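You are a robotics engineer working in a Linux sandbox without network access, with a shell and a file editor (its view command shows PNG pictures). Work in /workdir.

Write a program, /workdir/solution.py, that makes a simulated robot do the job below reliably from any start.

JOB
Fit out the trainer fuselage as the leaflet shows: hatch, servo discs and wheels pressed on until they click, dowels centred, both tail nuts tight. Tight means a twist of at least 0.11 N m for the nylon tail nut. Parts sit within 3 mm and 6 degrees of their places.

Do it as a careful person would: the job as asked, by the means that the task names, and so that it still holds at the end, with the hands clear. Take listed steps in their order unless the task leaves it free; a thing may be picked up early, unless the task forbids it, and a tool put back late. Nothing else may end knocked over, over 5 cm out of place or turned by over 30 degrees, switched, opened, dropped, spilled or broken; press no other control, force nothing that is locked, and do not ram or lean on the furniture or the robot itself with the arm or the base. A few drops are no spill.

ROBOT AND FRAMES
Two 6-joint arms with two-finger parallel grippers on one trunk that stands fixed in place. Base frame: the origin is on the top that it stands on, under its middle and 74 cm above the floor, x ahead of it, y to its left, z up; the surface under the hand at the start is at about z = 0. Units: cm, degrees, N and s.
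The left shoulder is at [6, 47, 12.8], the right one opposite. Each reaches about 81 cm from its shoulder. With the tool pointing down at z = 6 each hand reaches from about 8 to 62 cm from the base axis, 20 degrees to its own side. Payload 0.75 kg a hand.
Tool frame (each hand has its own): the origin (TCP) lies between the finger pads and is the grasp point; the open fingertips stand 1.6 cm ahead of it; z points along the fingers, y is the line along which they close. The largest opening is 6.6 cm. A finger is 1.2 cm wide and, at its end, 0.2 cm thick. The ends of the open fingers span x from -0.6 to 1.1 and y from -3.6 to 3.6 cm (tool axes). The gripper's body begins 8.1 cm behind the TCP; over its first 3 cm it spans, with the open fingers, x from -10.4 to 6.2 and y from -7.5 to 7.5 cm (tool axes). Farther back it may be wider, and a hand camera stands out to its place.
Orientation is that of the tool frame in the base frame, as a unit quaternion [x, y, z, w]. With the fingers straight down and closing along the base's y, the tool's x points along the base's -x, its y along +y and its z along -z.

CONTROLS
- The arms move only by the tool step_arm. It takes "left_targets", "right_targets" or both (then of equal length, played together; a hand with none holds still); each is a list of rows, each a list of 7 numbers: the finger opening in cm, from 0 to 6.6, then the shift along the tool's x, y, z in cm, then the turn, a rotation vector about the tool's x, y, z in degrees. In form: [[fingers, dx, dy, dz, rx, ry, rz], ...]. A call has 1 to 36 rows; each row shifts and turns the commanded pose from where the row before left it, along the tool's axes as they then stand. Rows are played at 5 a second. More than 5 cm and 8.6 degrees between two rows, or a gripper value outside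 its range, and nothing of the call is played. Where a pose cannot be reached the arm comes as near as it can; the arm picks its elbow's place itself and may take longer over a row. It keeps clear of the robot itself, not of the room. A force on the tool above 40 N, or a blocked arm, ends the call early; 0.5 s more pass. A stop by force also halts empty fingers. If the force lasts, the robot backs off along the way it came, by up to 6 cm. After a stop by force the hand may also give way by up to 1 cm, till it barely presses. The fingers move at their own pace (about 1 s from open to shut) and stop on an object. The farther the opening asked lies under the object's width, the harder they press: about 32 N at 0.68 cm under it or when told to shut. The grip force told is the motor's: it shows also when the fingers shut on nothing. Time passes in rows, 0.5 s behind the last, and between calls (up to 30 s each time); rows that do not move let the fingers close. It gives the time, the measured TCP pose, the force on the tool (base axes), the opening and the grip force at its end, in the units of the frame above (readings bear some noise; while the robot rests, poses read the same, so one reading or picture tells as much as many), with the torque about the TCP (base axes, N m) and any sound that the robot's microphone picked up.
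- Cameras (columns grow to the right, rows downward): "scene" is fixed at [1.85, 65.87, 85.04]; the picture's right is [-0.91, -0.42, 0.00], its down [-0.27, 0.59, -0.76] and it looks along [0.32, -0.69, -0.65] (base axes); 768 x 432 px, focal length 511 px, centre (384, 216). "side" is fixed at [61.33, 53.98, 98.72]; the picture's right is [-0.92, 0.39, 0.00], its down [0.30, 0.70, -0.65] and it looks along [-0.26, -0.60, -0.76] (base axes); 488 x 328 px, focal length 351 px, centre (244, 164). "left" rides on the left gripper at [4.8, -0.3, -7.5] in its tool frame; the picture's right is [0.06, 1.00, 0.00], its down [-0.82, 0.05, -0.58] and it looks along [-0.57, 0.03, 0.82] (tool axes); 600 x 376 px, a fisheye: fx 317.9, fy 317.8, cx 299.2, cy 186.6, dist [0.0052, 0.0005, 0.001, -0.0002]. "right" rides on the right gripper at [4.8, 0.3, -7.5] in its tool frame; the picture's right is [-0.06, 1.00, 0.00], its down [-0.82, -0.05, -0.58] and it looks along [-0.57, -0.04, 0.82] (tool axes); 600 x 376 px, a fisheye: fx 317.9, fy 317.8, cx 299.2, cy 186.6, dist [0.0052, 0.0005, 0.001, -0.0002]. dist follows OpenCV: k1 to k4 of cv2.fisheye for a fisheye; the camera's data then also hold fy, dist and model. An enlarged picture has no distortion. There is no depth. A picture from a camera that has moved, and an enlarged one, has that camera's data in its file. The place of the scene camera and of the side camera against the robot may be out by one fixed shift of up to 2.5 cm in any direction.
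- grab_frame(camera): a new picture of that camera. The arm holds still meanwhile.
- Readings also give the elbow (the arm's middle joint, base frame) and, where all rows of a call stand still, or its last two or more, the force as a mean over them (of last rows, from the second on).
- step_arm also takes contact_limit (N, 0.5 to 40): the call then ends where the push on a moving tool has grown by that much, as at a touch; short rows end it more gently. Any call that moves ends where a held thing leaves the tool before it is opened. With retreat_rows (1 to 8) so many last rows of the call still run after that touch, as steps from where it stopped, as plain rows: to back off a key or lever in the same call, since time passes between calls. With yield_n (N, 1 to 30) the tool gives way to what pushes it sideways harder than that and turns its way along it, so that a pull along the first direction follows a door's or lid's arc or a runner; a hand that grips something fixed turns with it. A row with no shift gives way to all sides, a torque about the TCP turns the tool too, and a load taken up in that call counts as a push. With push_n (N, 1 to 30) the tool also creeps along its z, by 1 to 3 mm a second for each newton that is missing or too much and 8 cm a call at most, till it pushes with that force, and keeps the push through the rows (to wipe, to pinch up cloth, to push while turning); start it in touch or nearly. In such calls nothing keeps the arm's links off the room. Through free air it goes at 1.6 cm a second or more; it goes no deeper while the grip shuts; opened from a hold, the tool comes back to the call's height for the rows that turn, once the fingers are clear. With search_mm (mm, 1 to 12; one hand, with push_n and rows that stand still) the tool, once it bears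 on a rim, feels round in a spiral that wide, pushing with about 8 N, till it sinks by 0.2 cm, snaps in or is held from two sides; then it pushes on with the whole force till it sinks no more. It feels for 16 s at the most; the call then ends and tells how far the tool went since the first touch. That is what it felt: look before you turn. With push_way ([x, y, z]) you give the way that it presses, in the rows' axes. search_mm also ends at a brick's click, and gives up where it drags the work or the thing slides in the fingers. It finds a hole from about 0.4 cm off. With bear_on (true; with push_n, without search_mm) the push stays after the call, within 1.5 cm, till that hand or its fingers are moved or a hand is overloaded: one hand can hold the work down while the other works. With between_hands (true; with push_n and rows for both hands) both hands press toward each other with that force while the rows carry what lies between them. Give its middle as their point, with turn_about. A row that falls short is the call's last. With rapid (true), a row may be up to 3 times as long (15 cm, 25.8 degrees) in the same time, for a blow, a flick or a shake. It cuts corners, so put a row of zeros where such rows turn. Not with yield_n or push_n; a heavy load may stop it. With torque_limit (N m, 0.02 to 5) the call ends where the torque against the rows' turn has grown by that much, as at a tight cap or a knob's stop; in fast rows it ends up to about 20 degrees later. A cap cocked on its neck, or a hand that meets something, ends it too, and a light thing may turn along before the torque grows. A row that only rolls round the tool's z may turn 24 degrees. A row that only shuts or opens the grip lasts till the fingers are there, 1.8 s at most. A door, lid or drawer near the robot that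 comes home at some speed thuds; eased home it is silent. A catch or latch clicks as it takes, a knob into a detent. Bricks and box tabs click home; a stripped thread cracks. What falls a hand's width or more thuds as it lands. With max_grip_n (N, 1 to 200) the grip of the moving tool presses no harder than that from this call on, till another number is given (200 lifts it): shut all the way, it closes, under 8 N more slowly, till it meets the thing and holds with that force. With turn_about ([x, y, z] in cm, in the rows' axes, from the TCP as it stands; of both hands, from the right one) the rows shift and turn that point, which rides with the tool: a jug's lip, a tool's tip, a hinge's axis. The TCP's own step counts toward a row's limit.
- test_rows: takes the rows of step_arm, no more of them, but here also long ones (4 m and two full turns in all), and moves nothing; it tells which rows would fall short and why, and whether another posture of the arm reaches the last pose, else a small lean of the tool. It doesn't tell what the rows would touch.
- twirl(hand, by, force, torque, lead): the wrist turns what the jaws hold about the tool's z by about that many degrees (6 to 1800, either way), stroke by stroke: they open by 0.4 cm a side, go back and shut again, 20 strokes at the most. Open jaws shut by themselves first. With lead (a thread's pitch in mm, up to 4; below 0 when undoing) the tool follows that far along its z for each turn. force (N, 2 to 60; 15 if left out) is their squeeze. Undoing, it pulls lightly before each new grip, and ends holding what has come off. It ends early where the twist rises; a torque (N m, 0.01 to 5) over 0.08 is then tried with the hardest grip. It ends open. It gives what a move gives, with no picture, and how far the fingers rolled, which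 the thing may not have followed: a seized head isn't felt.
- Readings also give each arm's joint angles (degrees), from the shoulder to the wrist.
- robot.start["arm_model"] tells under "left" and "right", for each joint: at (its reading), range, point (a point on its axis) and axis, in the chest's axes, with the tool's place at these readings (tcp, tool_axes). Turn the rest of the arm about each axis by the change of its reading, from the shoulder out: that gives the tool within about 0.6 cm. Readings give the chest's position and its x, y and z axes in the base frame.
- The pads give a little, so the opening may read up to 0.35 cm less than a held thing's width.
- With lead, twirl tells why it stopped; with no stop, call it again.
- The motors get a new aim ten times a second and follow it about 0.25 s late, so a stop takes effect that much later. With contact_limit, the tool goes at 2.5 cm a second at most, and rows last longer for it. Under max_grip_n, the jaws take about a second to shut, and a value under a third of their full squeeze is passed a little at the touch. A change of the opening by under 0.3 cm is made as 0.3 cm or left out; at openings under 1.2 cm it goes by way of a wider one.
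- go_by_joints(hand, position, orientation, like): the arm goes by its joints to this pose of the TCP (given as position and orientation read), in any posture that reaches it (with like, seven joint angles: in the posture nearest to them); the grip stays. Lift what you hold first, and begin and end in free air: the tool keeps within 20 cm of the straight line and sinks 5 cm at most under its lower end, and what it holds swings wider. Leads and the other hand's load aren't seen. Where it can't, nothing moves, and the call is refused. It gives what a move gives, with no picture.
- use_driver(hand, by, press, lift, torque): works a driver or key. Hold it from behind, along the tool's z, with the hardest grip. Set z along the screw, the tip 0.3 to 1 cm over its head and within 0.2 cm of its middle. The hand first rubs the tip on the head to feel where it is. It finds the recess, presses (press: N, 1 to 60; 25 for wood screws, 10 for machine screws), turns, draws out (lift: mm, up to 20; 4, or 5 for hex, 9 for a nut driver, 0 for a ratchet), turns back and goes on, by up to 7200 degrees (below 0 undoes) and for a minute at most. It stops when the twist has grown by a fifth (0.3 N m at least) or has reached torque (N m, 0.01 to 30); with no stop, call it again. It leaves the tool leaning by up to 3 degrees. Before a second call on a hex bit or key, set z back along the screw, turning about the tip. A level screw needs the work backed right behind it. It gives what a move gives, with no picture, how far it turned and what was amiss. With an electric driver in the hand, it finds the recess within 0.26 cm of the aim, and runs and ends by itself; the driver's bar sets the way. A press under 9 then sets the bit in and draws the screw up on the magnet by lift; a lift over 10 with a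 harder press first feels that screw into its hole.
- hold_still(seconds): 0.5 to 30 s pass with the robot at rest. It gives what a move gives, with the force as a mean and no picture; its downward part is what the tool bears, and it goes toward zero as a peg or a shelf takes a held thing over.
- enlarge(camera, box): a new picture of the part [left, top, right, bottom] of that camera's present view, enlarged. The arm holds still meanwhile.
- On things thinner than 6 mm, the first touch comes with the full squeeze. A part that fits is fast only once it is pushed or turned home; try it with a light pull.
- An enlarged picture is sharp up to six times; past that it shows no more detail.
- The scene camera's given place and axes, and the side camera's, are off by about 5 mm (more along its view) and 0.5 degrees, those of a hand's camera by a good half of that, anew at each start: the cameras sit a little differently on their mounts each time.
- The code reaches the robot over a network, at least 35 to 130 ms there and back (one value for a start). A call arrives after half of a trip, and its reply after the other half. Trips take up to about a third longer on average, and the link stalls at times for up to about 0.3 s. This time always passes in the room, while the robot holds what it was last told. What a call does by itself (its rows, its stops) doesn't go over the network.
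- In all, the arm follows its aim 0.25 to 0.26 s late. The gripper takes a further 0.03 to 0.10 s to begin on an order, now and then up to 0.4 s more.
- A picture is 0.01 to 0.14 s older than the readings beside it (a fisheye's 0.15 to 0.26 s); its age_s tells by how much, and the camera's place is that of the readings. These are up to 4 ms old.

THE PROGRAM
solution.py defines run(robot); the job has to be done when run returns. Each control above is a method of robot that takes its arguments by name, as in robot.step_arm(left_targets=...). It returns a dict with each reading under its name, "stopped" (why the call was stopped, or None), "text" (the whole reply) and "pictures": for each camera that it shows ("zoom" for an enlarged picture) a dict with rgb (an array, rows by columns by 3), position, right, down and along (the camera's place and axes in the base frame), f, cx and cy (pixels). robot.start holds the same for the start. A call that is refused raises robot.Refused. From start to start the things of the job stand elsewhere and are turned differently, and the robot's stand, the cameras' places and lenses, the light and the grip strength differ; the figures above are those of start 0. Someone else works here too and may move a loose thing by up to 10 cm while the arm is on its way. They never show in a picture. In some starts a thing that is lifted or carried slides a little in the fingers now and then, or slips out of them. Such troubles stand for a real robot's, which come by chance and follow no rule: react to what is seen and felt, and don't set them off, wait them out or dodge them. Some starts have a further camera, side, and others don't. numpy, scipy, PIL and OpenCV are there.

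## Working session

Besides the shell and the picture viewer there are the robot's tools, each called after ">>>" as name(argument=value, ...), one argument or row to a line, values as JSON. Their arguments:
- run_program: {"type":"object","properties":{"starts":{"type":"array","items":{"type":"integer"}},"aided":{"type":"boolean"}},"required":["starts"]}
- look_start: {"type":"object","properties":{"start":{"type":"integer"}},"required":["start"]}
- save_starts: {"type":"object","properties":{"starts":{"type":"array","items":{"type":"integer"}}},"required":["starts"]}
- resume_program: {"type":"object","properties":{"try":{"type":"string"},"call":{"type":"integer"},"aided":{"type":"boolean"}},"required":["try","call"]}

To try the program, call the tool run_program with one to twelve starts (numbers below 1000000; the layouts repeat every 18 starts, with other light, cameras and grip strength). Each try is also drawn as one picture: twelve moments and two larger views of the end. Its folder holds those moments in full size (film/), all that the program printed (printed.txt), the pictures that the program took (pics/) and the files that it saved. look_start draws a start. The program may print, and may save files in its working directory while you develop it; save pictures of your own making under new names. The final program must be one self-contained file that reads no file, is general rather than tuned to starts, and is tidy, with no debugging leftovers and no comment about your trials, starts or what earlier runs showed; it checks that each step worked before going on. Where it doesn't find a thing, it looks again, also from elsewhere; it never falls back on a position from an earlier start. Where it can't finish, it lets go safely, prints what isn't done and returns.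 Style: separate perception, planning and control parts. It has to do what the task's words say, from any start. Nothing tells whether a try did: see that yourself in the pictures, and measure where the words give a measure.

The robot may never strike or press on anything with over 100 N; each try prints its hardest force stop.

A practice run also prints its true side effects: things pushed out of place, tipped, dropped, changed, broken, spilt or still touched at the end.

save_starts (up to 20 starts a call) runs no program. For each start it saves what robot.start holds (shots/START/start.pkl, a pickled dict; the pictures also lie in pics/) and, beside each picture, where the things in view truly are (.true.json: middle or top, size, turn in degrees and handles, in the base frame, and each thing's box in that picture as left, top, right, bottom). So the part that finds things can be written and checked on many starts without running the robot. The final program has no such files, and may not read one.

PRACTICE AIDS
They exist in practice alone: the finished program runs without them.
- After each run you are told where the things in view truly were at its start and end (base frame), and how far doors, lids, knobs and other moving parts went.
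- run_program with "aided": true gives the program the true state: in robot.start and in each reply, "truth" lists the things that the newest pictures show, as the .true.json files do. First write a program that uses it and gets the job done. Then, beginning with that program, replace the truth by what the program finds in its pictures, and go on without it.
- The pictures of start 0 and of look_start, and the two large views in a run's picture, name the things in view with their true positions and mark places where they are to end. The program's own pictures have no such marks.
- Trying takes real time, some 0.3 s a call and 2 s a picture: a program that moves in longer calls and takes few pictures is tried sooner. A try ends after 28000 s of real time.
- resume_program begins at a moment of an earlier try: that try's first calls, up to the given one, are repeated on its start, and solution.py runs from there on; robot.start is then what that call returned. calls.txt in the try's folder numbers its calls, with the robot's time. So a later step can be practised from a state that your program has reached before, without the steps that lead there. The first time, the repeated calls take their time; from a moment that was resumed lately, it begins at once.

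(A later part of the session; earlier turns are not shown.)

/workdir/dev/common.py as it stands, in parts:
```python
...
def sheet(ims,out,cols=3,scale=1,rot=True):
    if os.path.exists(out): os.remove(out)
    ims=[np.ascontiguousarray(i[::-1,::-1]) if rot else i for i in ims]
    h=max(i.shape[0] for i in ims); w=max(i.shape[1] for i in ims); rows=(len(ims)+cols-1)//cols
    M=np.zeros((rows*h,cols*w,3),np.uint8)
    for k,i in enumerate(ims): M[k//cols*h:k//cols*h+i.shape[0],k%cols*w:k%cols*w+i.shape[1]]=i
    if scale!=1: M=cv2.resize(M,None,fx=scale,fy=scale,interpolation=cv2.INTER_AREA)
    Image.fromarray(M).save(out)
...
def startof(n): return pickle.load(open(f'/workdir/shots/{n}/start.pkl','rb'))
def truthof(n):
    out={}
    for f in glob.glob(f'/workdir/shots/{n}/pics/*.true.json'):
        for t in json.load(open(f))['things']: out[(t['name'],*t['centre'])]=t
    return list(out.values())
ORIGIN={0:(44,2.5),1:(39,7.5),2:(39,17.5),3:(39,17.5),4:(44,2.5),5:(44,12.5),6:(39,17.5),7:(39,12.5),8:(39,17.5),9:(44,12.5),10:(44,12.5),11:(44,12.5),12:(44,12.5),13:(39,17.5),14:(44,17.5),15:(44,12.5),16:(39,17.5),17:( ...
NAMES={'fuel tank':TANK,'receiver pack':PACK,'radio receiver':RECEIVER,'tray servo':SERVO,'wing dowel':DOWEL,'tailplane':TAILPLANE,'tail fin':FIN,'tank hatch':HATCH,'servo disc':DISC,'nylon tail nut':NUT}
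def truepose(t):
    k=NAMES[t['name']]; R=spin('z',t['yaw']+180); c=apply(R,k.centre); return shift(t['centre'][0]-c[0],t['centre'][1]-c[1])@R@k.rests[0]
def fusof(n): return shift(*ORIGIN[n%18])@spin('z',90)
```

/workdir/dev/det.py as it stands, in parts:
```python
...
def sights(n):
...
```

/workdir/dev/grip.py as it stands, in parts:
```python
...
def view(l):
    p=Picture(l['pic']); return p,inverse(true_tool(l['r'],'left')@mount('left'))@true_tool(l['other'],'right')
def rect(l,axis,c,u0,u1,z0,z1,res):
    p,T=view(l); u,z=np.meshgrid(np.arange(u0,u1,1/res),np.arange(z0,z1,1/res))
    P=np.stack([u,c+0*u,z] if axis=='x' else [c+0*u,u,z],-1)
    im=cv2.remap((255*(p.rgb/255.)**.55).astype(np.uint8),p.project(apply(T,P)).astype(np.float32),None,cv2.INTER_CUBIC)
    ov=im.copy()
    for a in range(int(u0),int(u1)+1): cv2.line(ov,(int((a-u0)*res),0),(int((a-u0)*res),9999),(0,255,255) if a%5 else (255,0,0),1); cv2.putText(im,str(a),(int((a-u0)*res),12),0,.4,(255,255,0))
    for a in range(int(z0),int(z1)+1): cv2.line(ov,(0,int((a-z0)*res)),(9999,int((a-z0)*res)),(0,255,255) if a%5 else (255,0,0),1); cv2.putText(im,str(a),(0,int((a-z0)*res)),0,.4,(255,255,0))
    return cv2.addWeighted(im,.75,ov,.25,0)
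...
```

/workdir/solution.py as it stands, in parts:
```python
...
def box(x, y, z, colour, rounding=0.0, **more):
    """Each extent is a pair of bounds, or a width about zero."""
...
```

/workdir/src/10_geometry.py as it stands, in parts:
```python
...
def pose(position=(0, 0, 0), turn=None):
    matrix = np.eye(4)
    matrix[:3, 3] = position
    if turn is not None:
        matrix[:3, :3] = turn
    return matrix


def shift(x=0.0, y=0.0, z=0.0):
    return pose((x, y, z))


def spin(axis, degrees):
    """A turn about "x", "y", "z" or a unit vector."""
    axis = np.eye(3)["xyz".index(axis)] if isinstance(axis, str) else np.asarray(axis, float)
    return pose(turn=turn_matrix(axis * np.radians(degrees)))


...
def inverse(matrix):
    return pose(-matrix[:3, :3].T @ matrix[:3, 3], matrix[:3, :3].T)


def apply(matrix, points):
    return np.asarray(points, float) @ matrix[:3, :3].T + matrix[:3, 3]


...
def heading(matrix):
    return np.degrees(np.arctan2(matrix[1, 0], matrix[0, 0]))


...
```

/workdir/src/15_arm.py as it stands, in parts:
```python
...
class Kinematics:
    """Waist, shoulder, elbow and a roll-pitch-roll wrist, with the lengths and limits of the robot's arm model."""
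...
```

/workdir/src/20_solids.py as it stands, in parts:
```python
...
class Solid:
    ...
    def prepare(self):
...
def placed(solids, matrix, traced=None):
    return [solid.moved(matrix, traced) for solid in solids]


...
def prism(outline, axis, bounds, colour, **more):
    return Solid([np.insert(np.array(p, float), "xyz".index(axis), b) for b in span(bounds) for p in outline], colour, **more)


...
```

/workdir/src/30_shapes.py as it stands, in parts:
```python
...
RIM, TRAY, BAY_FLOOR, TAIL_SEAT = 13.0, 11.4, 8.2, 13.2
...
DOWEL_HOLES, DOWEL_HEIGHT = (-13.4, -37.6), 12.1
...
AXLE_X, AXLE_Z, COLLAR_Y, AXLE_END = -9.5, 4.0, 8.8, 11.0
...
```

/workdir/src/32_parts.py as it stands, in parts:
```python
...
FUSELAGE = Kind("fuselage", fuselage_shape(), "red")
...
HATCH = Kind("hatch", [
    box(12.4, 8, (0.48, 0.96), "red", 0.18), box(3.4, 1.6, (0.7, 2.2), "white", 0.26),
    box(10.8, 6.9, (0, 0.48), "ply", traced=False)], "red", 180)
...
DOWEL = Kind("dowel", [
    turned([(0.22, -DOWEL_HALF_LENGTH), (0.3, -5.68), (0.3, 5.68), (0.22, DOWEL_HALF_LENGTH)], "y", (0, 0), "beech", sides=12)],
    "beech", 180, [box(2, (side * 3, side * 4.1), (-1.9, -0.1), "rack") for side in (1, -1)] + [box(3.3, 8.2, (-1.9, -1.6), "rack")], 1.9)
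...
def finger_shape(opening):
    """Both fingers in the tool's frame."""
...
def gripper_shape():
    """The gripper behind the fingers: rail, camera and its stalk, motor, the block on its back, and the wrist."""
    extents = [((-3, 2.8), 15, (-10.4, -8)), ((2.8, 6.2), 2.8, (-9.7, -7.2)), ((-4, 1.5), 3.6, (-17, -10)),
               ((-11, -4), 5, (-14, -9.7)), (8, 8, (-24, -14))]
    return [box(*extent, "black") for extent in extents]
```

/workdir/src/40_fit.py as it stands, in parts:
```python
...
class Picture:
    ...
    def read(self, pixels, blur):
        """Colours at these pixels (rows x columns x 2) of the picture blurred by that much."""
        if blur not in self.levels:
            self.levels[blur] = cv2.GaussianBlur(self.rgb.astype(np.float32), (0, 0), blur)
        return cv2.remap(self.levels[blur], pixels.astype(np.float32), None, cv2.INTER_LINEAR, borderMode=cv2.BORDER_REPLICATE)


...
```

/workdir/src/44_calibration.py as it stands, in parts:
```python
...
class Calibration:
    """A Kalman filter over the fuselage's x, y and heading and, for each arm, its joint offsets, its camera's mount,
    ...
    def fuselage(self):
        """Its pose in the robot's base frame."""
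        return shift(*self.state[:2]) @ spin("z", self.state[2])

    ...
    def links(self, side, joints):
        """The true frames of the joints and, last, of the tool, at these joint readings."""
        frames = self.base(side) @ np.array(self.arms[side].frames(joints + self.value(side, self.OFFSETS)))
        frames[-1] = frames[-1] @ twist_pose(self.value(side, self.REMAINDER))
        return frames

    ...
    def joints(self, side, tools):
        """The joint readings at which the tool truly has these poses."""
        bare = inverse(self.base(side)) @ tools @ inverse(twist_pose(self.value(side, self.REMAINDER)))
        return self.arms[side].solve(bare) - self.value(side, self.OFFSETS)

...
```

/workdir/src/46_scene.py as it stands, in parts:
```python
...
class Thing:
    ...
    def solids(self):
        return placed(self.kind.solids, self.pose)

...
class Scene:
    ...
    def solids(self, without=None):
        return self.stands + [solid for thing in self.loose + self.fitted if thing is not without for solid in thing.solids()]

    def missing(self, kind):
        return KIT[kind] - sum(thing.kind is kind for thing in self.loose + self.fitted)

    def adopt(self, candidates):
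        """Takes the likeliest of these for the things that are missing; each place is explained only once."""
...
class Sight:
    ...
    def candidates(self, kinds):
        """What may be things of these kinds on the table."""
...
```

```bash
cd /workdir && cat solution.py | head -120; cat dev/lab.py; ls shots | head -30; ls runs/014_start9; cat runs/014_start9/calls.txt | head -20
```

```text
import copy
import itertools

import cv2
import numpy as np
from scipy import ndimage
from scipy.spatial import ConvexHull
from scipy.spatial.transform import Rotation

# ======================================================================================================
# GEOMETRY  (centimetres and degrees; a pose is a 4 x 4 matrix)
# ======================================================================================================
UP = np.array([0.0, 0.0, 1.0])


def pose(position=(0, 0, 0), turn=None):
    matrix = np.eye(4)
    matrix[:3, 3] = position
    if turn is not None:
        matrix[:3, :3] = turn
    return matrix


def shift(x=0.0, y=0.0, z=0.0):
    return pose((x, y, z))


def spin(axis, degrees):
    """A turn about "x", "y", "z" or a unit vector."""
    axis = np.eye(3)["xyz".index(axis)] if isinstance(axis, str) else np.asarray(axis, float)
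    return pose(turn=turn_matrix(axis * np.radians(degrees)))


def turn_matrix(vector):
    return cv2.Rodrigues(np.asarray(vector, float))[0]


def turn_vector(matrix):
    return Rotation.from_matrix(matrix[:3, :3]).as_rotvec()


def inverse(matrix):
    return pose(-matrix[:3, :3].T @ matrix[:3, 3], matrix[:3, :3].T)


def apply(matrix, points):
    return np.asarray(points, float) @ matrix[:3, :3].T + matrix[:3, 3]


def unit(vector):
    vector = np.asarray(vector, float)
    return vector / np.maximum(np.linalg.norm(vector, axis=-1, keepdims=True), 1e-12)


def angle_between(first, second):
    return np.degrees(np.linalg.norm(turn_vector(inverse(first) @ second)))


def heading(matrix):
    return np.degrees(np.arctan2(matrix[1, 0], matrix[0, 0]))


def lean(matrix):
    return np.degrees(np.arccos(np.clip(matrix[2, 2], -1, 1)))


def wrap(degrees, period=360.0):
    return (degrees + period / 2) % period - period / 2


def blend(first, second, share):
    turn = first[:3, :3] @ turn_matrix(share * turn_vector(inverse(first) @ second))
    return pose(first[:3, 3] + share * (second[:3, 3] - first[:3, 3]), turn)


def twist_pose(twist):
    """The small motion [shift, turn in radians] as a pose."""
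    return pose(twist[:3], turn_matrix(twist[3:]))


def pose_twist(matrix):
    return np.r_[matrix[:3, 3], turn_vector(matrix)]


def adjoint(matrix):
    """Carries a twist from a frame into the frame in which that one has this pose."""
    turn, (x, y, z) = matrix[:3, :3], matrix[:3, 3]
    result = np.kron(np.eye(2), turn)
    result[:3, 3:] = np.array([[0, -z, y], [z, 0, -x], [-y, x, 0]]) @ turn
    return result


def doubt(shifts, turns, frame=None):
    """Covariance of a twist with these deviations (cm, degrees) along and about the axes of a frame."""
    spread = np.r_[np.broadcast_to(shifts, 3), np.radians(np.broadcast_to(turns, 3))]
    root = np.diag(spread) if frame is None else adjoint(frame) * spread
    return root @ root.T


def carried(covariance, frame):
    return adjoint(frame) @ covariance @ adjoint(frame).T


# ======================================================================================================
# SHAPES: everything is a union of convex solids
# ======================================================================================================
COLOURS = {
    "mat": (88, 112, 102), "red": (190, 32, 28), "white": (215, 217, 215), "ply": (196, 174, 126),
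    "brown": (84, 52, 32), "black": (24, 24, 26), "foam": (46, 46, 56), "navy": (24, 28, 66),
    "blue": (30, 70, 165), "yellow": (240, 185, 16), "slate": (92, 98, 112), "rack": (100, 120, 146),
    "cream": (218, 216, 198), "beech": (160, 110, 62), "brass": (170, 130, 50), "lining": (176, 174, 168),
    "grey": (120, 122, 126), "steel": (150, 152, 156), "hole": (70, 70, 70),
}
COLOUR_NAMES = list(COLOURS)
LOG_COLOURS = np.log(np.array(list(COLOURS.values())) + 20.0)
CHANGEABLE = np.array([name in ("steel", "hole") for name in COLOUR_NAMES])


class Solid:
    """The convex hull of points. `faces` gives other colours by outward direction; a solid that is not `traced`
import pickle,time
np.set_printoptions(precision=2,suppress=True,linewidth=220)
def rtool(r,h): return pose(r[h+'_position'],Rotation.from_quat(r[h+'_orientation']).as_matrix())
class Lab:
    def __init__(s,robot,h,log):
        s.r,s.h,s.log=robot,h,log; s.K=Kinematics(robot.start,h); s.last=robot.start; s.T=rtool(s.last,h); s.g=s.last[h+'_gripper_width']
    def play(s,Ts,**kw):
        rows=[]
        for T in Ts:
            d=inverse(s.T)@T; rows.append([s.g,*d[:3,3],*np.degrees(turn_vector(d))]); s.T=T
        while rows:
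            s.last=r=s.r.step_arm(**{s.h+'_targets':rows[:36]},**kw); rows=rows[36:]
            if r['stopped'] or 'out of reach' in r['text']: print('STOP',r['stopped'],r['text'][:200]); s.T=rtool(r,s.h); break
        return r
    def line(s,T,step=3,turn=7):
        n=int(max(np.linalg.norm(T[:3,3]-s.T[:3,3])/step,angle_between(s.T,T)/turn))+1
        return [blend(s.T,T,k/n) for k in range(1,n+1)]
    def go(s,T,**kw): return s.play(s.line(T)+[T],**kw)
    def snap(s,box,tag=''):
        p=s.r.enlarge(camera=s.h,box=[int(b) for b in box])['pictures']['zoom']
        s.log.append(dict(kind='pic',hand=s.h,box=box,tag=tag,pic=p,T=s.T,r={k:v for k,v in s.last.items() if k!='pictures'})); return p
def save(x,name='log.pkl'): pickle.dump(x,open(name,'wb'))
0
1
10
11
12
13
14
15
16
17
2
3
4
5
6
7
8
9
calls.txt
film
film.png
log.pkl
pics
printed.txt
solution.py
1 2.8 s step_arm
2 2.8 s enlarge
3 4.8 s step_arm
4 5.0 s enlarge
5 7.2 s step_arm
6 7.2 s enlarge
7 9.0 s step_arm
8 9.0 s enlarge
9 11.8 s step_arm
10 14.2 s step_arm
11 14.2 s enlarge
12 16.0 s step_arm
13 16.0 s enlarge
14 18.6 s step_arm
15 18.6 s enlarge
16 20.4 s step_arm
17 20.5 s enlarge
```

View /workdir/start0/pics/000_scene.png

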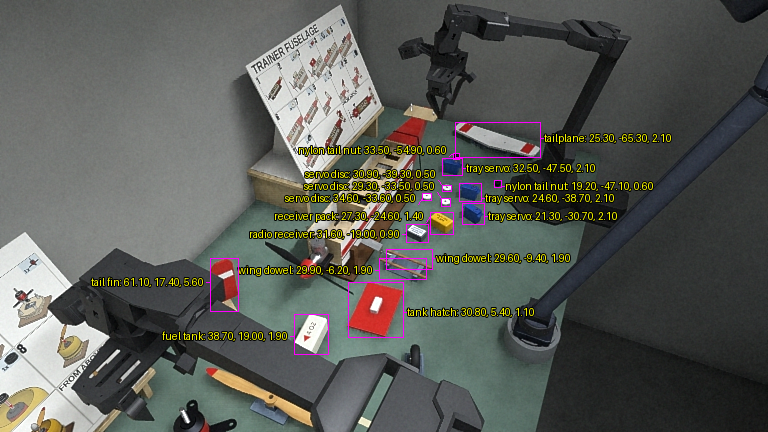

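View /workdir/start0/pics/000_side.png

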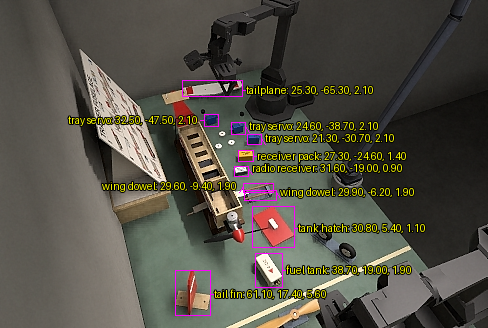

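```bash
cd /workdir && cat > dev/mkscenes.py <<'EOF'
exec(open('/workdir/dev/det.py').read().split("if __name__")[0])
for n in map(int,sys.argv[1:]):
    cal,S=sights(n); tr=[Thing(NAMES[t['name']],inverse(fusof(n))@truepose(t)) for t in truthof(n)]
    C=[c for g in S for c in g.candidates(KIT)]; sc=Scene(); sc.adopt(C)
    pickle.dump(([(t.kind.name,t.pose,t.merit) for t in sc.loose],[(t.kind.name,t.pose) for t in tr],cal.state),open(f'/workdir/dev/scene{n}.pkl','wb'))
    print(n,[k.name for k in KIT if sc.missing(k)],' '.join(f'{t.kind.name[:4]}{heading(t.pose):.0f}' for t in tr if t.kind.period),flush=True)
EOF
(OMP_NUM_THREADS=1 python dev/mkscenes.py 0 1 2 3 4 5 6 7 8 > /tmp/a.txt 2>&1 &) ; OMP_NUM_THREADS=1 python dev/mkscenes.py 9 10 11 12 13 14 15 16 17 > /tmp/b.txt 2>&1; sleep 20; cat /tmp/a.txt /tmp/b.txt | grep -v '^$' | cut -c1-260
python - <<'EOF'
exec(open('/workdir/dev/common.py').read())
s=startof(0); K=Kinematics(s,'left'); print(K.lengths,K.bend,K.limits.tolist(),K.shoulder)
EOF
```

```text
0 [ 1.3 -0.5] 0 ['wheel'] tank7 batt-17 rece-11 serv-23 serv-1 serv3 dowe-5 dowe-5 tail-10 fin-32 hatc6
1 [0.2 0.1] 1 ['wheel'] tank-32 batt5 rece30 serv1 serv-19 serv15 dowe13 dowe13 tail6 fin4 hatc-9
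2 [-0.  -2.2] 2 [] tank-4 batt18 rece2 serv-1 serv5 serv22 dowe-21 dowe-21 tail-3 fin10 hatc-16
9 [0.3 0.1] 9 [] tank-15 batt-1 rece-2 serv34 serv14 serv-22 dowe32 dowe32 tail0 fin-21 hatc17
10 [-0.5 -8.2] 10 [] tank-3 batt4 rece13 serv-9 serv33 serv3 dowe24 dowe24 tail-6 fin-25 hatc-9
11 [ 2.5 -0.5] 11 [] tank1 batt3 rece15 serv-2 serv-4 serv18 dowe7 dowe7 tail-24 fin2 hatc13
12 [-0.8 -0.3] Traceback (most recent call last):
  File "/workdir/dev/mkscenes.py", line 3, in <module>
    cal,S=sights(n); tr=[Thing(NAMES[t['name']],inverse(fusof(n))@truepose(t)) for t in truthof(n)]
          ~~~~~~^^^
  File "<string>", line 6, in sights
TypeError: 'NoneType' object is not subscriptable
[30.59 30.   19.97] 11.221283627119405 [[-175.0, 175.0], [-104.0, 70.0], [2.0, 178.0], [-175.0, 175.0], [-105.0, 126.0], [-175.0, 175.0]] [ 6.   47.   12.81]
```

```bash
cd /workdir && ls runs/01[34]_start*/log.pkl | wc -l; (OMP_NUM_THREADS=1 python dev/mkscenes.py 4 5 6 7 8 > /tmp/a.txt 2>&1 &) ; OMP_NUM_THREADS=1 python dev/mkscenes.py 13 14 15 16 17 > /tmp/b.txt 2>&1; sleep 8; cat /tmp/a.txt /tmp/b.txt | grep -v '^$' | cut -c1-260
python - <<'EOF'
exec(open('/workdir/dev/common.py').read())
for n in range(18):
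    f=f'/workdir/dev/scene{n}.pkl'
    if os.path.exists(f):
        L,T,st=pickle.load(open(f,'rb')); print(n,ORIGIN[n],len(T),[(p[:2,3].round(0).tolist(),round(heading(p)),round(m,2)) for k,p,m in L if k=='wheel'])
EOF
```

```text
16
0 (44, 2.5) 16 [([13.0, 26.0], 22, np.float64(0.63))]
1 (39, 7.5) 16 [([5.0, 26.0], 23, np.float64(0.51))]
2 (39, 17.5) 16 [([12.0, 18.0], 37, np.float64(0.56)), ([19.0, 24.0], 37, np.float64(0.49))]
3 (39, 17.5) 16 [([14.0, 27.0], -21, np.float64(0.57)), ([6.0, 30.0], 159, np.float64(0.5))]
4 (44, 2.5) 16 [([16.0, 26.0], 153, np.float64(0.55)), ([24.0, 22.0], 153, np.float64(0.54))]
5 (44, 12.5) 16 [([7.0, 28.0], 29, np.float64(0.59)), ([14.0, 32.0], 29, np.float64(0.56))]
9 (44, 12.5) 16 [([13.0, 20.0], 21, np.float64(0.61)), ([21.0, 24.0], 22, np.float64(0.57))]
10 (44, 12.5) 16 [([7.0, 30.0], -4, np.float64(0.56)), ([7.0, 9.0], -4, np.float64(0.31))]
11 (44, 12.5) 16 [([12.0, 15.0], -175, np.float64(0.63)), ([21.0, 16.0], 6, np.float64(0.62))]
13 (39, 17.5) 16 [([13.0, 18.0], -12, np.float64(0.6)), ([21.0, 16.0], -12, np.float64(0.6))]
14 (44, 17.5) 16 [([14.0, 18.0], 10, np.float64(0.58)), ([23.0, 19.0], 10, np.float64(0.47))]grep: (standard input): binary file matches
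```

```bash
cd /workdir && sleep 60; ls runs/013_start*/log.pkl runs/014_start*/log.pkl | tr '\n' ' '; echo; cat /tmp/a.txt /tmp/b.txt | tr -d '\000' | cut -c1-200; ls dev/scene*; ps aux | grep mkscenes | head
```

```text
runs/013_start0/log.pkl runs/013_start1/log.pkl runs/013_start2/log.pkl runs/013_start3/log.pkl runs/013_start4/log.pkl runs/013_start5/log.pkl runs/013_start6/log.pkl runs/013_start7/log.pkl runs/013_start8/log.pkl runs/014_start10/log.pkl runs/014_start11/log.pkl runs/014_start13/log.pkl runs/014_start14/log.pkl runs/014_start16/log.pkl runs/014_start17/log.pkl runs/014_start9/log.pkl 
4 [0.  1.5] 4 [] tank-26 batt12 rece-27 serv-2 serv8 serv13 dowe-4 dowe-4 tail-7 fin-21 hatc-5
5 [0.4 1.4] 5 [] tank-14 batt16 rece0 serv28 serv1 serv-26 dowe0 dowe0 tail2 fin-3 hatc-13
6 [ 1.2 -1. ] 6 [] tank12 batt-11 rece1 serv-14 serv30 serv-24 dowe-21 dowe-21 tail-6 fin37 hatc-17
7 [ 0.3 -0.5] 7 ['wheel'] tank-19 batt-28 rece2 serv-9 serv0 serv3 dowe-9 dowe-9 tail-21 fin14 hatc-14
[-0.5 -2.2] 4 [] tank-26 batt12 rece-27 serv-2 serv8 serv13 dowe-4 dowe-4 tail-7 fin-21 hatc-5
5 [0.3 0.1] 5 [] tank-14 batt16 rece0 serv28 serv1 serv-26 dowe0 dowe0 tail2 fin-3 hatc-13
6 [ 0.2 -1.3] 6 [] tank12 batt-11 rece1 serv-14 serv30 serv-24 dowe-21 dowe-21 tail-6 fin37 hatc-17
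13 [ 1.  -0.1] 13 [] tank-5 batt-5 rece17 serv5 serv0 serv-3 dowe-20 dowe-20 tail-32 fin4 hatc-13
14 [-0.9 -0.4] 14 [] tank-27 batt16 rece-25 serv3 serv-11 serv40 dowe13 dowe13 tail-15 fin7 hatc-7
15 [ 3.8 -2. ] Traceback (most recent call last):
  File "/workdir/dev/mkscenes.py", line 3, in <module>
    cal,S=sights(n); tr=[Thing(NAMES[t['name']],inverse(fusof(n))@truepose(t)) for t in truthof(n)]
          ~~~~~~^^^
  File "<string>", line 6, in sights
TypeError: 'NoneType' object is not subscriptable
dev/scene0.pkl
dev/scene1.pkl
dev/scene10.pkl
dev/scene11.pkl
dev/scene13.pkl
dev/scene14.pkl
dev/scene2.pkl
dev/scene3.pkl
dev/scene4.pkl
dev/scene5.pkl
dev/scene6.pkl
dev/scene7.pkl
dev/scene9.pkl
agent     3317  0.0  0.0   4320  2680 ?        S    20:41   0:00 grep mkscenes
```

```bash
cd /workdir && cat > src/50_room.py <<'EOF'


# ======================================================================================================
# PLANNING: room to move
# ======================================================================================================
def skin(solids, spacing, margin=0.0):
    """Balls (x, y, z, radius) spread over the surface of solids."""
    points = []
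    for solid in solids:
        for corners in solid.points[ConvexHull(solid.points).simplices]:
            n = int(1.5 * np.linalg.norm(corners - np.roll(corners, 1, 0), axis=1).max() / spacing) + 1
            points.append(np.array([(i, j, n - i - j) for i in range(n + 1) for j in range(n + 1 - i)]) @ corners / n)
    points = np.vstack(points)
    points = points[np.argsort(-np.linalg.norm(points - points.mean(0), axis=1))]
    points = points[np.unique(np.floor(points / spacing), axis=0, return_index=True)[1]]
    return np.c_[points, np.full(len(points), margin)]


def moved_balls(matrix, balls):
    return np.c_[apply(matrix, balls[:, :3]), balls[:, 3]]


FINGER_BALLS = np.vstack([skin(finger_shape(0)[:1], 0.55), skin(finger_shape(0)[1:2], 1.2)])
FINGER_BALLS[:, 3] = 0.03 * (1.6 - FINGER_BALLS[:, 2])
BODY_BALLS = skin(gripper_shape(), 1.5, 0.4)


def hand_balls(opening):
    finger = FINGER_BALLS + [0, opening / 2, 0, 0]
    return np.vstack([finger, finger * [1, -1, 1, 1]])


def arm_balls(links):
    """The upper arm and the forearm, from the frames of the joints."""
    shoulder, elbow, wrist = links[[1, 2, 4], :3, 3]
    return np.c_[np.vstack([np.linspace(shoulder, elbow, 7)[3:], np.linspace(elbow, wrist, 8)[1:]]), np.full(11, 4.5)]


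class Room:
    """Solids to keep clear of."""

    def __init__(self, solids):
        self.solids = [solid.prepare() for solid in solids]
        self.low = np.array([solid.points.min(0) for solid in self.solids])
        self.high = np.array([solid.points.max(0) for solid in self.solids])

    def gap(self, balls, most):
        """The least distance between balls and solids, as far as it is less than `most`."""
        points, radii = balls[:, :3], balls[:, 3]
        low, high = (points - radii[:, None]).min(0), (points + radii[:, None]).max(0)
        apart = np.linalg.norm(np.maximum(np.maximum(self.low - high, low - self.high), 0), axis=1)
        for index in np.argsort(apart):
            if apart[index] >= max(most, 1e-6):
                break
            beyond = np.maximum(self.low[index] - points, points - self.high[index])
            boxed = np.maximum(beyond, 0)
            boxed = np.sqrt(np.einsum("ij,ij->i", boxed, boxed))
            near = np.nonzero(boxed - radii < max(most, 1e-6))[0]
            if len(near):
                planes = self.solids[index].planes
                distance = (points[near] @ planes[:, :3].T + planes[:, 3]).max(1)
                most = min(most, (np.where(boxed[near] > 0, np.maximum(distance, boxed[near]), distance) - radii[near]).min())
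        return most

    def hand_gap(self, tool, opening, most):
        return self.gap(moved_balls(tool, BODY_BALLS), self.gap(moved_balls(tool, hand_balls(opening)), most))
EOF
cat > dev/feas.py <<'EOF'
exec(open('/workdir/dev/common.py').read())
s=startof(0); cal=Calibration(s)
TIP=np.array([0.3,0,1.6])
def grip(tip,yaw,tilt,lean=0): return pose(tip)@spin('z',yaw)@spin('x',lean)@spin('y',180-tilt)@pose(-TIP)
fitted=placed(HATCH.solids,shift(-6.25,0,RIM-0.48))+[x for h in DOWEL_HOLES for x in placed(DOWEL.solids,shift(h,0,12.1))]
room=Room(FUSELAGE.solids+BENCH+fitted)
def slack(side,T): return cal.arms[side].slack(cal.fuselage@T)
t0=time.time()
for sgn in (1,-1):
  C=[]
  home=shift(AXLE_X,sgn*(COLLAR_Y+0.87),AXLE_Z)
  for roll in range(-60,61,6):
    for yaw in (0,180):
      for r in (1.4,1.8):
        C.append((f'face yaw{yaw} roll{roll} r{r}',home@spin('y',roll)@grip((0,0,r),yaw,0),2.4))
    for yaw in (90,270):
      for tilt in range(-60,61,7):
        C.append((f'diam yaw{yaw} roll{roll} tilt{tilt}',home@spin('y',roll)@grip((0,0,0),yaw,tilt)@shift(z=0.4),6.1))
  gaps=np.array([room.hand_gap(T,o,1.5) for _,T,o in C]); Ts=np.array([T for _,T,o in C])
  for o in sorted(set(ORIGIN.values())):
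    cal.state[:2]=o; out=[]
    for side in SIDES:
      sl=np.minimum(slack(side,Ts),slack(side,shift(y=sgn*2.6)@Ts))
      for fam in ('face','diam'):
        m=np.array([c[0].startswith(fam) for c in C]); sc=np.where(m,np.minimum(sl/15,gaps/0.6),-99); i=sc.argmax()
        if sc[i]>0: out.append(f'{side[0]} {C[i][0]} s{sl[i]:.0f} g{gaps[i]:.2f}')
    print(sgn,o,' | '.join(out))
print(time.time()-t0,len(C))
EOF
OMP_NUM_THREADS=1 python dev/feas.py
```

```text
1 (39, 7.5) l face yaw0 roll0 r1.8 s18 g0.64 | l diam yaw270 roll12 tilt17 s36 g1.50 | r face yaw0 roll0 r1.8 s36 g0.64 | r diam yaw90 roll-6 tilt-18 s38 g1.50
1 (39, 12.5) l face yaw0 roll0 r1.8 s20 g0.64 | l diam yaw90 roll0 tilt-18 s38 g1.50 | r face yaw0 roll0 r1.8 s25 g0.64 | r diam yaw270 roll-12 tilt17 s38 g1.50
1 (39, 17.5) l face yaw0 roll0 r1.8 s23 g0.64 | l diam yaw270 roll-18 tilt17 s38 g1.50 | r face yaw180 roll-18 r1.8 s22 g0.20 | r diam yaw270 roll-18 tilt24 s32 g1.50
1 (44, 2.5) l face yaw0 roll12 r1.8 s20 g0.52 | l diam yaw270 roll18 tilt31 s31 g1.50 | r face yaw0 roll0 r1.8 s39 g0.64 | r diam yaw270 roll-6 tilt10 s39 g1.50
1 (44, 12.5) l face yaw0 roll0 r1.8 s25 g0.64 | l diam yaw90 roll0 tilt-32 s38 g1.50 | r face yaw180 roll0 r1.8 s14 g0.58 | r diam yaw90 roll-12 tilt-25 s35 g1.50
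1 (44, 17.5) l face yaw0 roll0 r1.8 s29 g0.64 | l diam yaw90 roll-18 tilt-32 s38 g1.50 | r face yaw180 roll-18 r1.8 s25 g0.20 | r diam yaw270 roll-24 tilt45 s29 g1.50
-1 (39, 7.5) l diam yaw270 roll48 tilt-11 s2 g1.05 | r diam yaw90 roll-24 tilt3 s8 g0.04
-1 (39, 12.5) l face yaw180 roll18 r1.8 s3 g0.19 | l diam yaw270 roll48 tilt-11 s15 g1.05
-1 (39, 17.5) l face yaw0 roll12 r1.8 s20 g0.52 | l diam yaw270 roll48 tilt-11 s21 g1.05
-1 (44, 2.5) 
-1 (44, 12.5) 
-1 (44, 17.5) l diam yaw270 roll48 tilt-11 s6 g1.05
1.5137748718261719 840
```

```bash
cd /workdir && cat dev/grip.py; ls runs/012_start3 runs/012_start3/pics | head -40; ls runs/011_start0/pics | wc -l
```

```text
exec(open('/workdir/dev/common.py').read()); exec(open('/workdir/dev/lab.py').read())
s=pickle.load(open('shots/0/start.pkl','rb'))
K={h:Kinematics(s,h) for h in('left','right')}
OFF={'right':[.97,.13,-.3,-3.09,-1.0,2.13],'left':[-.18,-.1,-.2,.05,-2.12,.55]}
MNT={'right':[-.14,-.39,.15,.06,.27,.04],'left':[-.02,0,.4,.02,.18,0]}
def true_tool(r,h):
    T=rtool(r,h); q=K[h].solve(T); return K[h].tool(q+OFF[h])@inverse(K[h].tool(q))@T
def mount(h): return twist_pose(np.r_[MNT[h][:3],np.radians(MNT[h][3:])])@inverse(rtool(s,h))@Picture(s['pictures'][h]).camera
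L=pickle.load(open('runs/011_start0/log.pkl','rb'))
def view(l):
    p=Picture(l['pic']); return p,inverse(true_tool(l['r'],'left')@mount('left'))@true_tool(l['other'],'right')
def rect(l,axis,c,u0,u1,z0,z1,res):
    p,T=view(l); u,z=np.meshgrid(np.arange(u0,u1,1/res),np.arange(z0,z1,1/res))
    P=np.stack([u,c+0*u,z] if axis=='x' else [c+0*u,u,z],-1)
    im=cv2.remap((255*(p.rgb/255.)**.55).astype(np.uint8),p.project(apply(T,P)).astype(np.float32),None,cv2.INTER_CUBIC)
    ov=im.copy()
    for a in range(int(u0),int(u1)+1): cv2.line(ov,(int((a-u0)*res),0),(int((a-u0)*res),9999),(0,255,255) if a%5 else (255,0,0),1); cv2.putText(im,str(a),(int((a-u0)*res),12),0,.4,(255,255,0))
    for a in range(int(z0),int(z1)+1): cv2.line(ov,(0,int((a-z0)*res)),(9999,int((a-z0)*res)),(0,255,255) if a%5 else (255,0,0),1); cv2.putText(im,str(a),(0,int((a-z0)*res)),0,.4,(255,255,0))
    return cv2.addWeighted(im,.75,ov,.25,0)
if __name__=='__main__':
    G=[l for l in L if l['tag']=='grip']; Z=[l for l in L if l['tag']=='tips']
    print([inverse(view(l)[1])[:3,3] for l in G[:8]])
    sheet([rect(G[4],'x',0,-12,8,-24,3,32),rect(G[6],'y',0,-10,10,-24,3,32),rect(G[2],'y',-8,-10,10,-24,3,32),
           rect(Z[4],'x',4*np.sign(inverse(view(G[4])[1])[1,3]),-4,4,-7,3,80),rect(Z[6],'y',0,-1,7,-7,3,80),rect(Z[9],'y',0,-4,4,-7,3,80)],'v/a.png',3,rot=False)
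runs/012_start3:
calls.txt
film
film.png
log.pkl
pics
printed.txt
solution.py

runs/012_start3/pics:
000_left.json
000_left.png
000_right.json
000_right.png
000_scene.json
000_scene.png
000_side.json
000_side.png
002_zoom.json
002_zoom.png
003_zoom.json
003_zoom.png
004_zoom.json
004_zoom.png
005_zoom.json
005_zoom.png
72
```

```bash
cd /workdir && cat > /tmp/g.py <<'EOF'
exec(open('/workdir/dev/grip.py').read().split("if __name__")[0])
G=[l for l in L if l['tag']=='grip']
print([inverse(view(l)[1])[:3,3].round(0).tolist() for l in G[:8]],[l['other']['right_gripper_width'] for l in G[:8]])
sheet([rect(G[4],'x',7*np.sign(inverse(view(G[4])[1])[1,3]),-12,8,-20,3,28),rect(G[6],'y',0,-10,10,-20,3,28),rect(G[2],'y',-2,-10,10,-20,3,28)],'v/a.png',3,rot=False)
EOF
python /tmp/g.py
```

```text
[[-0.0, -34.0, -12.0], [-24.0, -24.0, -12.0], [-34.0, 0.0, -12.0], [-24.0, 24.0, -12.0], [0.0, 34.0, -12.0], [24.0, 24.0, -12.0], [34.0, -0.0, -12.0], [24.0, -24.0, -12.0]] [6.6, 6.6, 6.6, 6.6, 6.6, 6.6, 6.6, 6.6]
```

View /workdir/v/a.png

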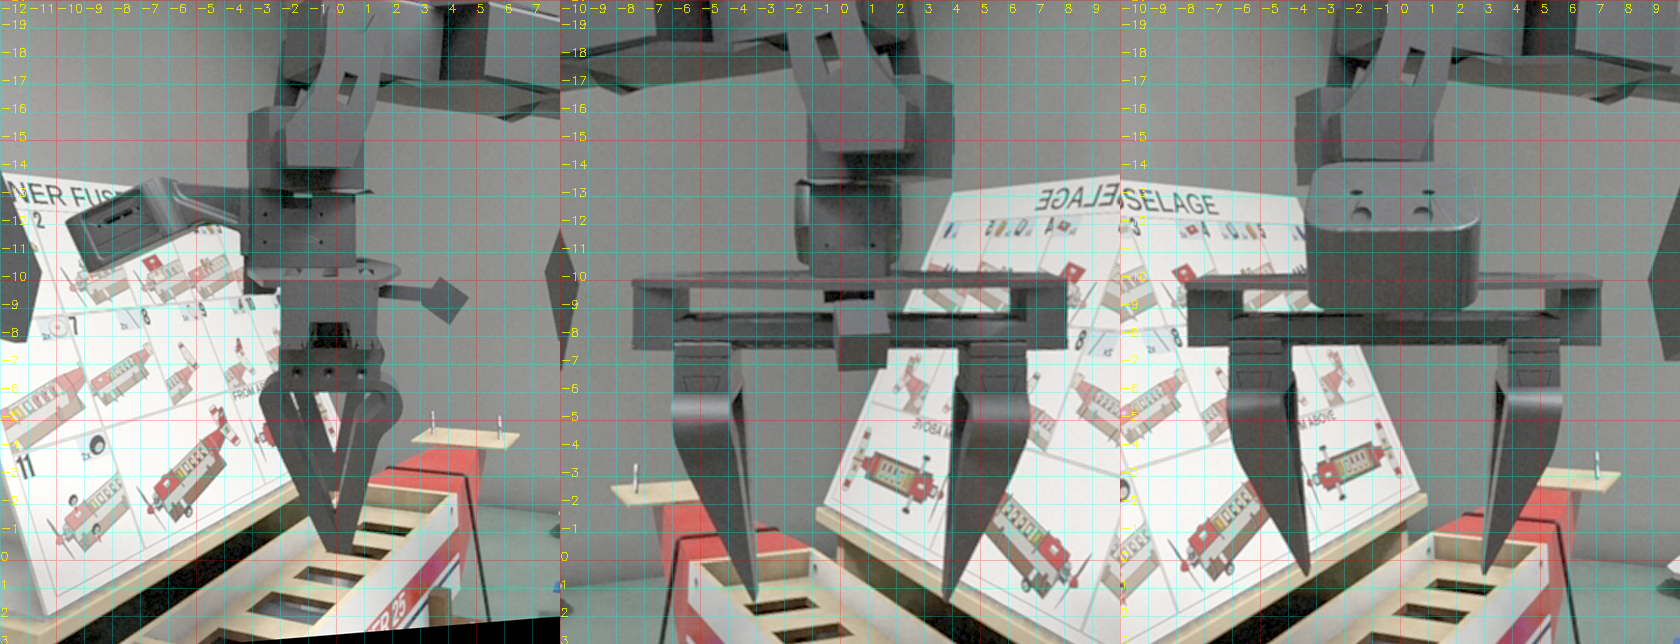

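```bash
cd /workdir && python - <<'EOF'
p='src/32_parts.py'; t=open(p).read()
t=t.replace('''    extents = [((-3, 2.8), 15, (-10.4, -8)), ((2.8, 6.2), 2.8, (-9.7, -7.2)), ((-4, 1.5), 3.6, (-17, -10)),
               ((-11, -4), 5, (-14, -9.7)), (8, 8, (-24, -14))]
    return [box(*extent, "black") for extent in extents]''','''    rail = prism([(-1.9, -8), (1.9, -8), (-3, -10.4), (2.8, -10.4)], "y", 15, "black")
    extents = [((2.8, 6.2), 2.8, (-9.7, -7.2)), ((-4, 1.5), 3.6, (-17, -10)), ((-11, -4), 5.6, (-14, -9.7)), (8, 8, (-24, -14))]
    return [rail] + [box(*extent, "black") for extent in extents]''')
open(p,'w').write(t)
EOF
cat > dev/feas.py <<'EOF'
exec(open('/workdir/dev/common.py').read())
s=startof(0); cal=Calibration(s)
TIP=np.array([0.3,0,1.6])
def grip(tip,yaw,tilt,lean=0): return pose(tip)@spin('z',yaw)@spin('x',lean)@spin('y',180-tilt)@pose(-TIP)
fitted=placed(HATCH.solids,shift(-6.25,0,RIM-0.48))+[x for h in DOWEL_HOLES for x in placed(DOWEL.solids,shift(h,0,12.1))]
room=Room(FUSELAGE.solids+BENCH+fitted)
def slack(side,T): return cal.arms[side].slack(cal.fuselage@T)
t0=time.time(); sgn=-1
home=shift(AXLE_X,sgn*(COLLAR_Y+0.87),AXLE_Z)
C=[]
for roll in range(-84,85,3):
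    for yaw in (0,180):
      for r in (1.4,2.0):
        for tx in (-30,0,30): C.append((f'face yaw{yaw} roll{roll} r{r} t{tx}',home@spin('y',roll)@grip((0,0,r),yaw,tx),2.4))
    for yaw in (90,270):
      for tilt in range(-30,31,4):
        C.append((f'diam yaw{yaw} roll{roll} tilt{tilt}',home@spin('y',roll)@grip((0,0,0),yaw,tilt)@shift(z=0.3),6.1))
Ts=np.array([T for _,T,o in C])
for out_ in (0,1.2,2.5):
  Tq=shift(y=sgn*out_)@Ts
  gaps=np.array([room.hand_gap(T,c[2],1.5) for T,c in zip(Tq,C)])
  for o in [(39,7.5),(39,12.5),(44,2.5),(44,12.5),(44,17.5)]:
    cal.state[:2]=o; out=[]
    for side in SIDES:
      sl=slack(side,Tq)
      for fam in ('face','diam'):
        m=np.array([c[0].startswith(fam) for c in C]); sc=np.where(m,np.minimum(sl/15,(gaps+.2)/0.6),-99); i=sc.argmax()
        if sc[i]>0: out.append(f'{side[0]} {C[i][0]} s{sl[i]:.0f} g{gaps[i]:.2f}')
    print(out_,o,' | '.join(out))
print(time.time()-t0,len(C))
EOF
OMP_NUM_THREADS=1 python dev/feas.py
```

```text
0 (39, 7.5) l face yaw180 roll24 r2.0 t0 s8 g0.07 | l diam yaw270 roll48 tilt-10 s14 g0.92 | r face yaw180 roll12 r2.0 t-30 s14 g0.16 | r diam yaw90 roll-18 tilt2 s15 g0.41
0 (39, 12.5) l face yaw180 roll18 r2.0 t0 s21 g0.58 | l diam yaw270 roll48 tilt-10 s21 g0.92
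0 (44, 2.5) l face yaw180 roll75 r2.0 t0 s8 g-0.03 | r face yaw0 roll-18 r2.0 t0 s9 g0.11 | r diam yaw90 roll-15 tilt-2 s13 g0.32
0 (44, 12.5) l face yaw180 roll75 r2.0 t0 s19 g-0.03 | l diam yaw270 roll45 tilt-6 s13 g0.28
0 (44, 17.5) l face yaw0 roll18 r2.0 t0 s17 g0.47 | l diam yaw270 roll48 tilt-10 s16 g0.92
1.2 (39, 7.5) l face yaw180 roll75 r2.0 t0 s15 g0.05 | l diam yaw270 roll48 tilt-2 s19 g0.77 | r face yaw0 roll9 r1.4 t30 s12 g0.41 | r diam yaw90 roll-18 tilt-2 s17 g0.22
1.2 (39, 12.5) l face yaw0 roll18 r2.0 t0 s17 g0.47 | l diam yaw270 roll42 tilt-2 s25 g0.80 | r diam yaw90 roll-27 tilt-2 s8 g0.01
1.2 (44, 2.5) l face yaw180 roll69 r2.0 t0 s6 g0.01 | l diam yaw270 roll69 tilt2 s2 g-0.19 | r face yaw0 roll6 r2.0 t30 s8 g0.16 | r diam yaw90 roll-18 tilt-2 s10 g0.22
1.2 (44, 12.5) l face yaw180 roll75 r2.0 t0 s17 g0.05 | l diam yaw270 roll48 tilt-2 s15 g0.77
1.2 (44, 17.5) l face yaw180 roll21 r2.0 t0 s12 g0.38 | l diam yaw270 roll48 tilt-2 s21 g0.77
2.5 (39, 7.5) l face yaw180 roll6 r1.4 t30 s15 g0.26 | l diam yaw270 roll48 tilt2 s19 g0.75 | r face yaw0 roll6 r2.0 t30 s8 g0.16 | r diam yaw90 roll-27 tilt-2 s20 g-0.15
2.5 (39, 12.5) l face yaw180 roll24 r2.0 t0 s19 g0.49 | l diam yaw270 roll33 tilt6 s26 g0.81
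2.5 (44, 2.5) l face yaw180 roll69 r2.0 t0 s2 g0.10 | l diam yaw270 roll51 tilt10 s1 g-0.06 | r diam yaw90 roll-27 tilt-2 s16 g-0.15
2.5 (44, 12.5) l face yaw180 roll12 r1.4 t30 s13 g0.26 | l diam yaw270 roll36 tilt6 s15 g0.64
2.5 (44, 17.5) l face yaw180 roll27 r2.0 t0 s14 g0.31 | l diam yaw270 roll33 tilt6 s22 g0.81
4.144282102584839 2508
```

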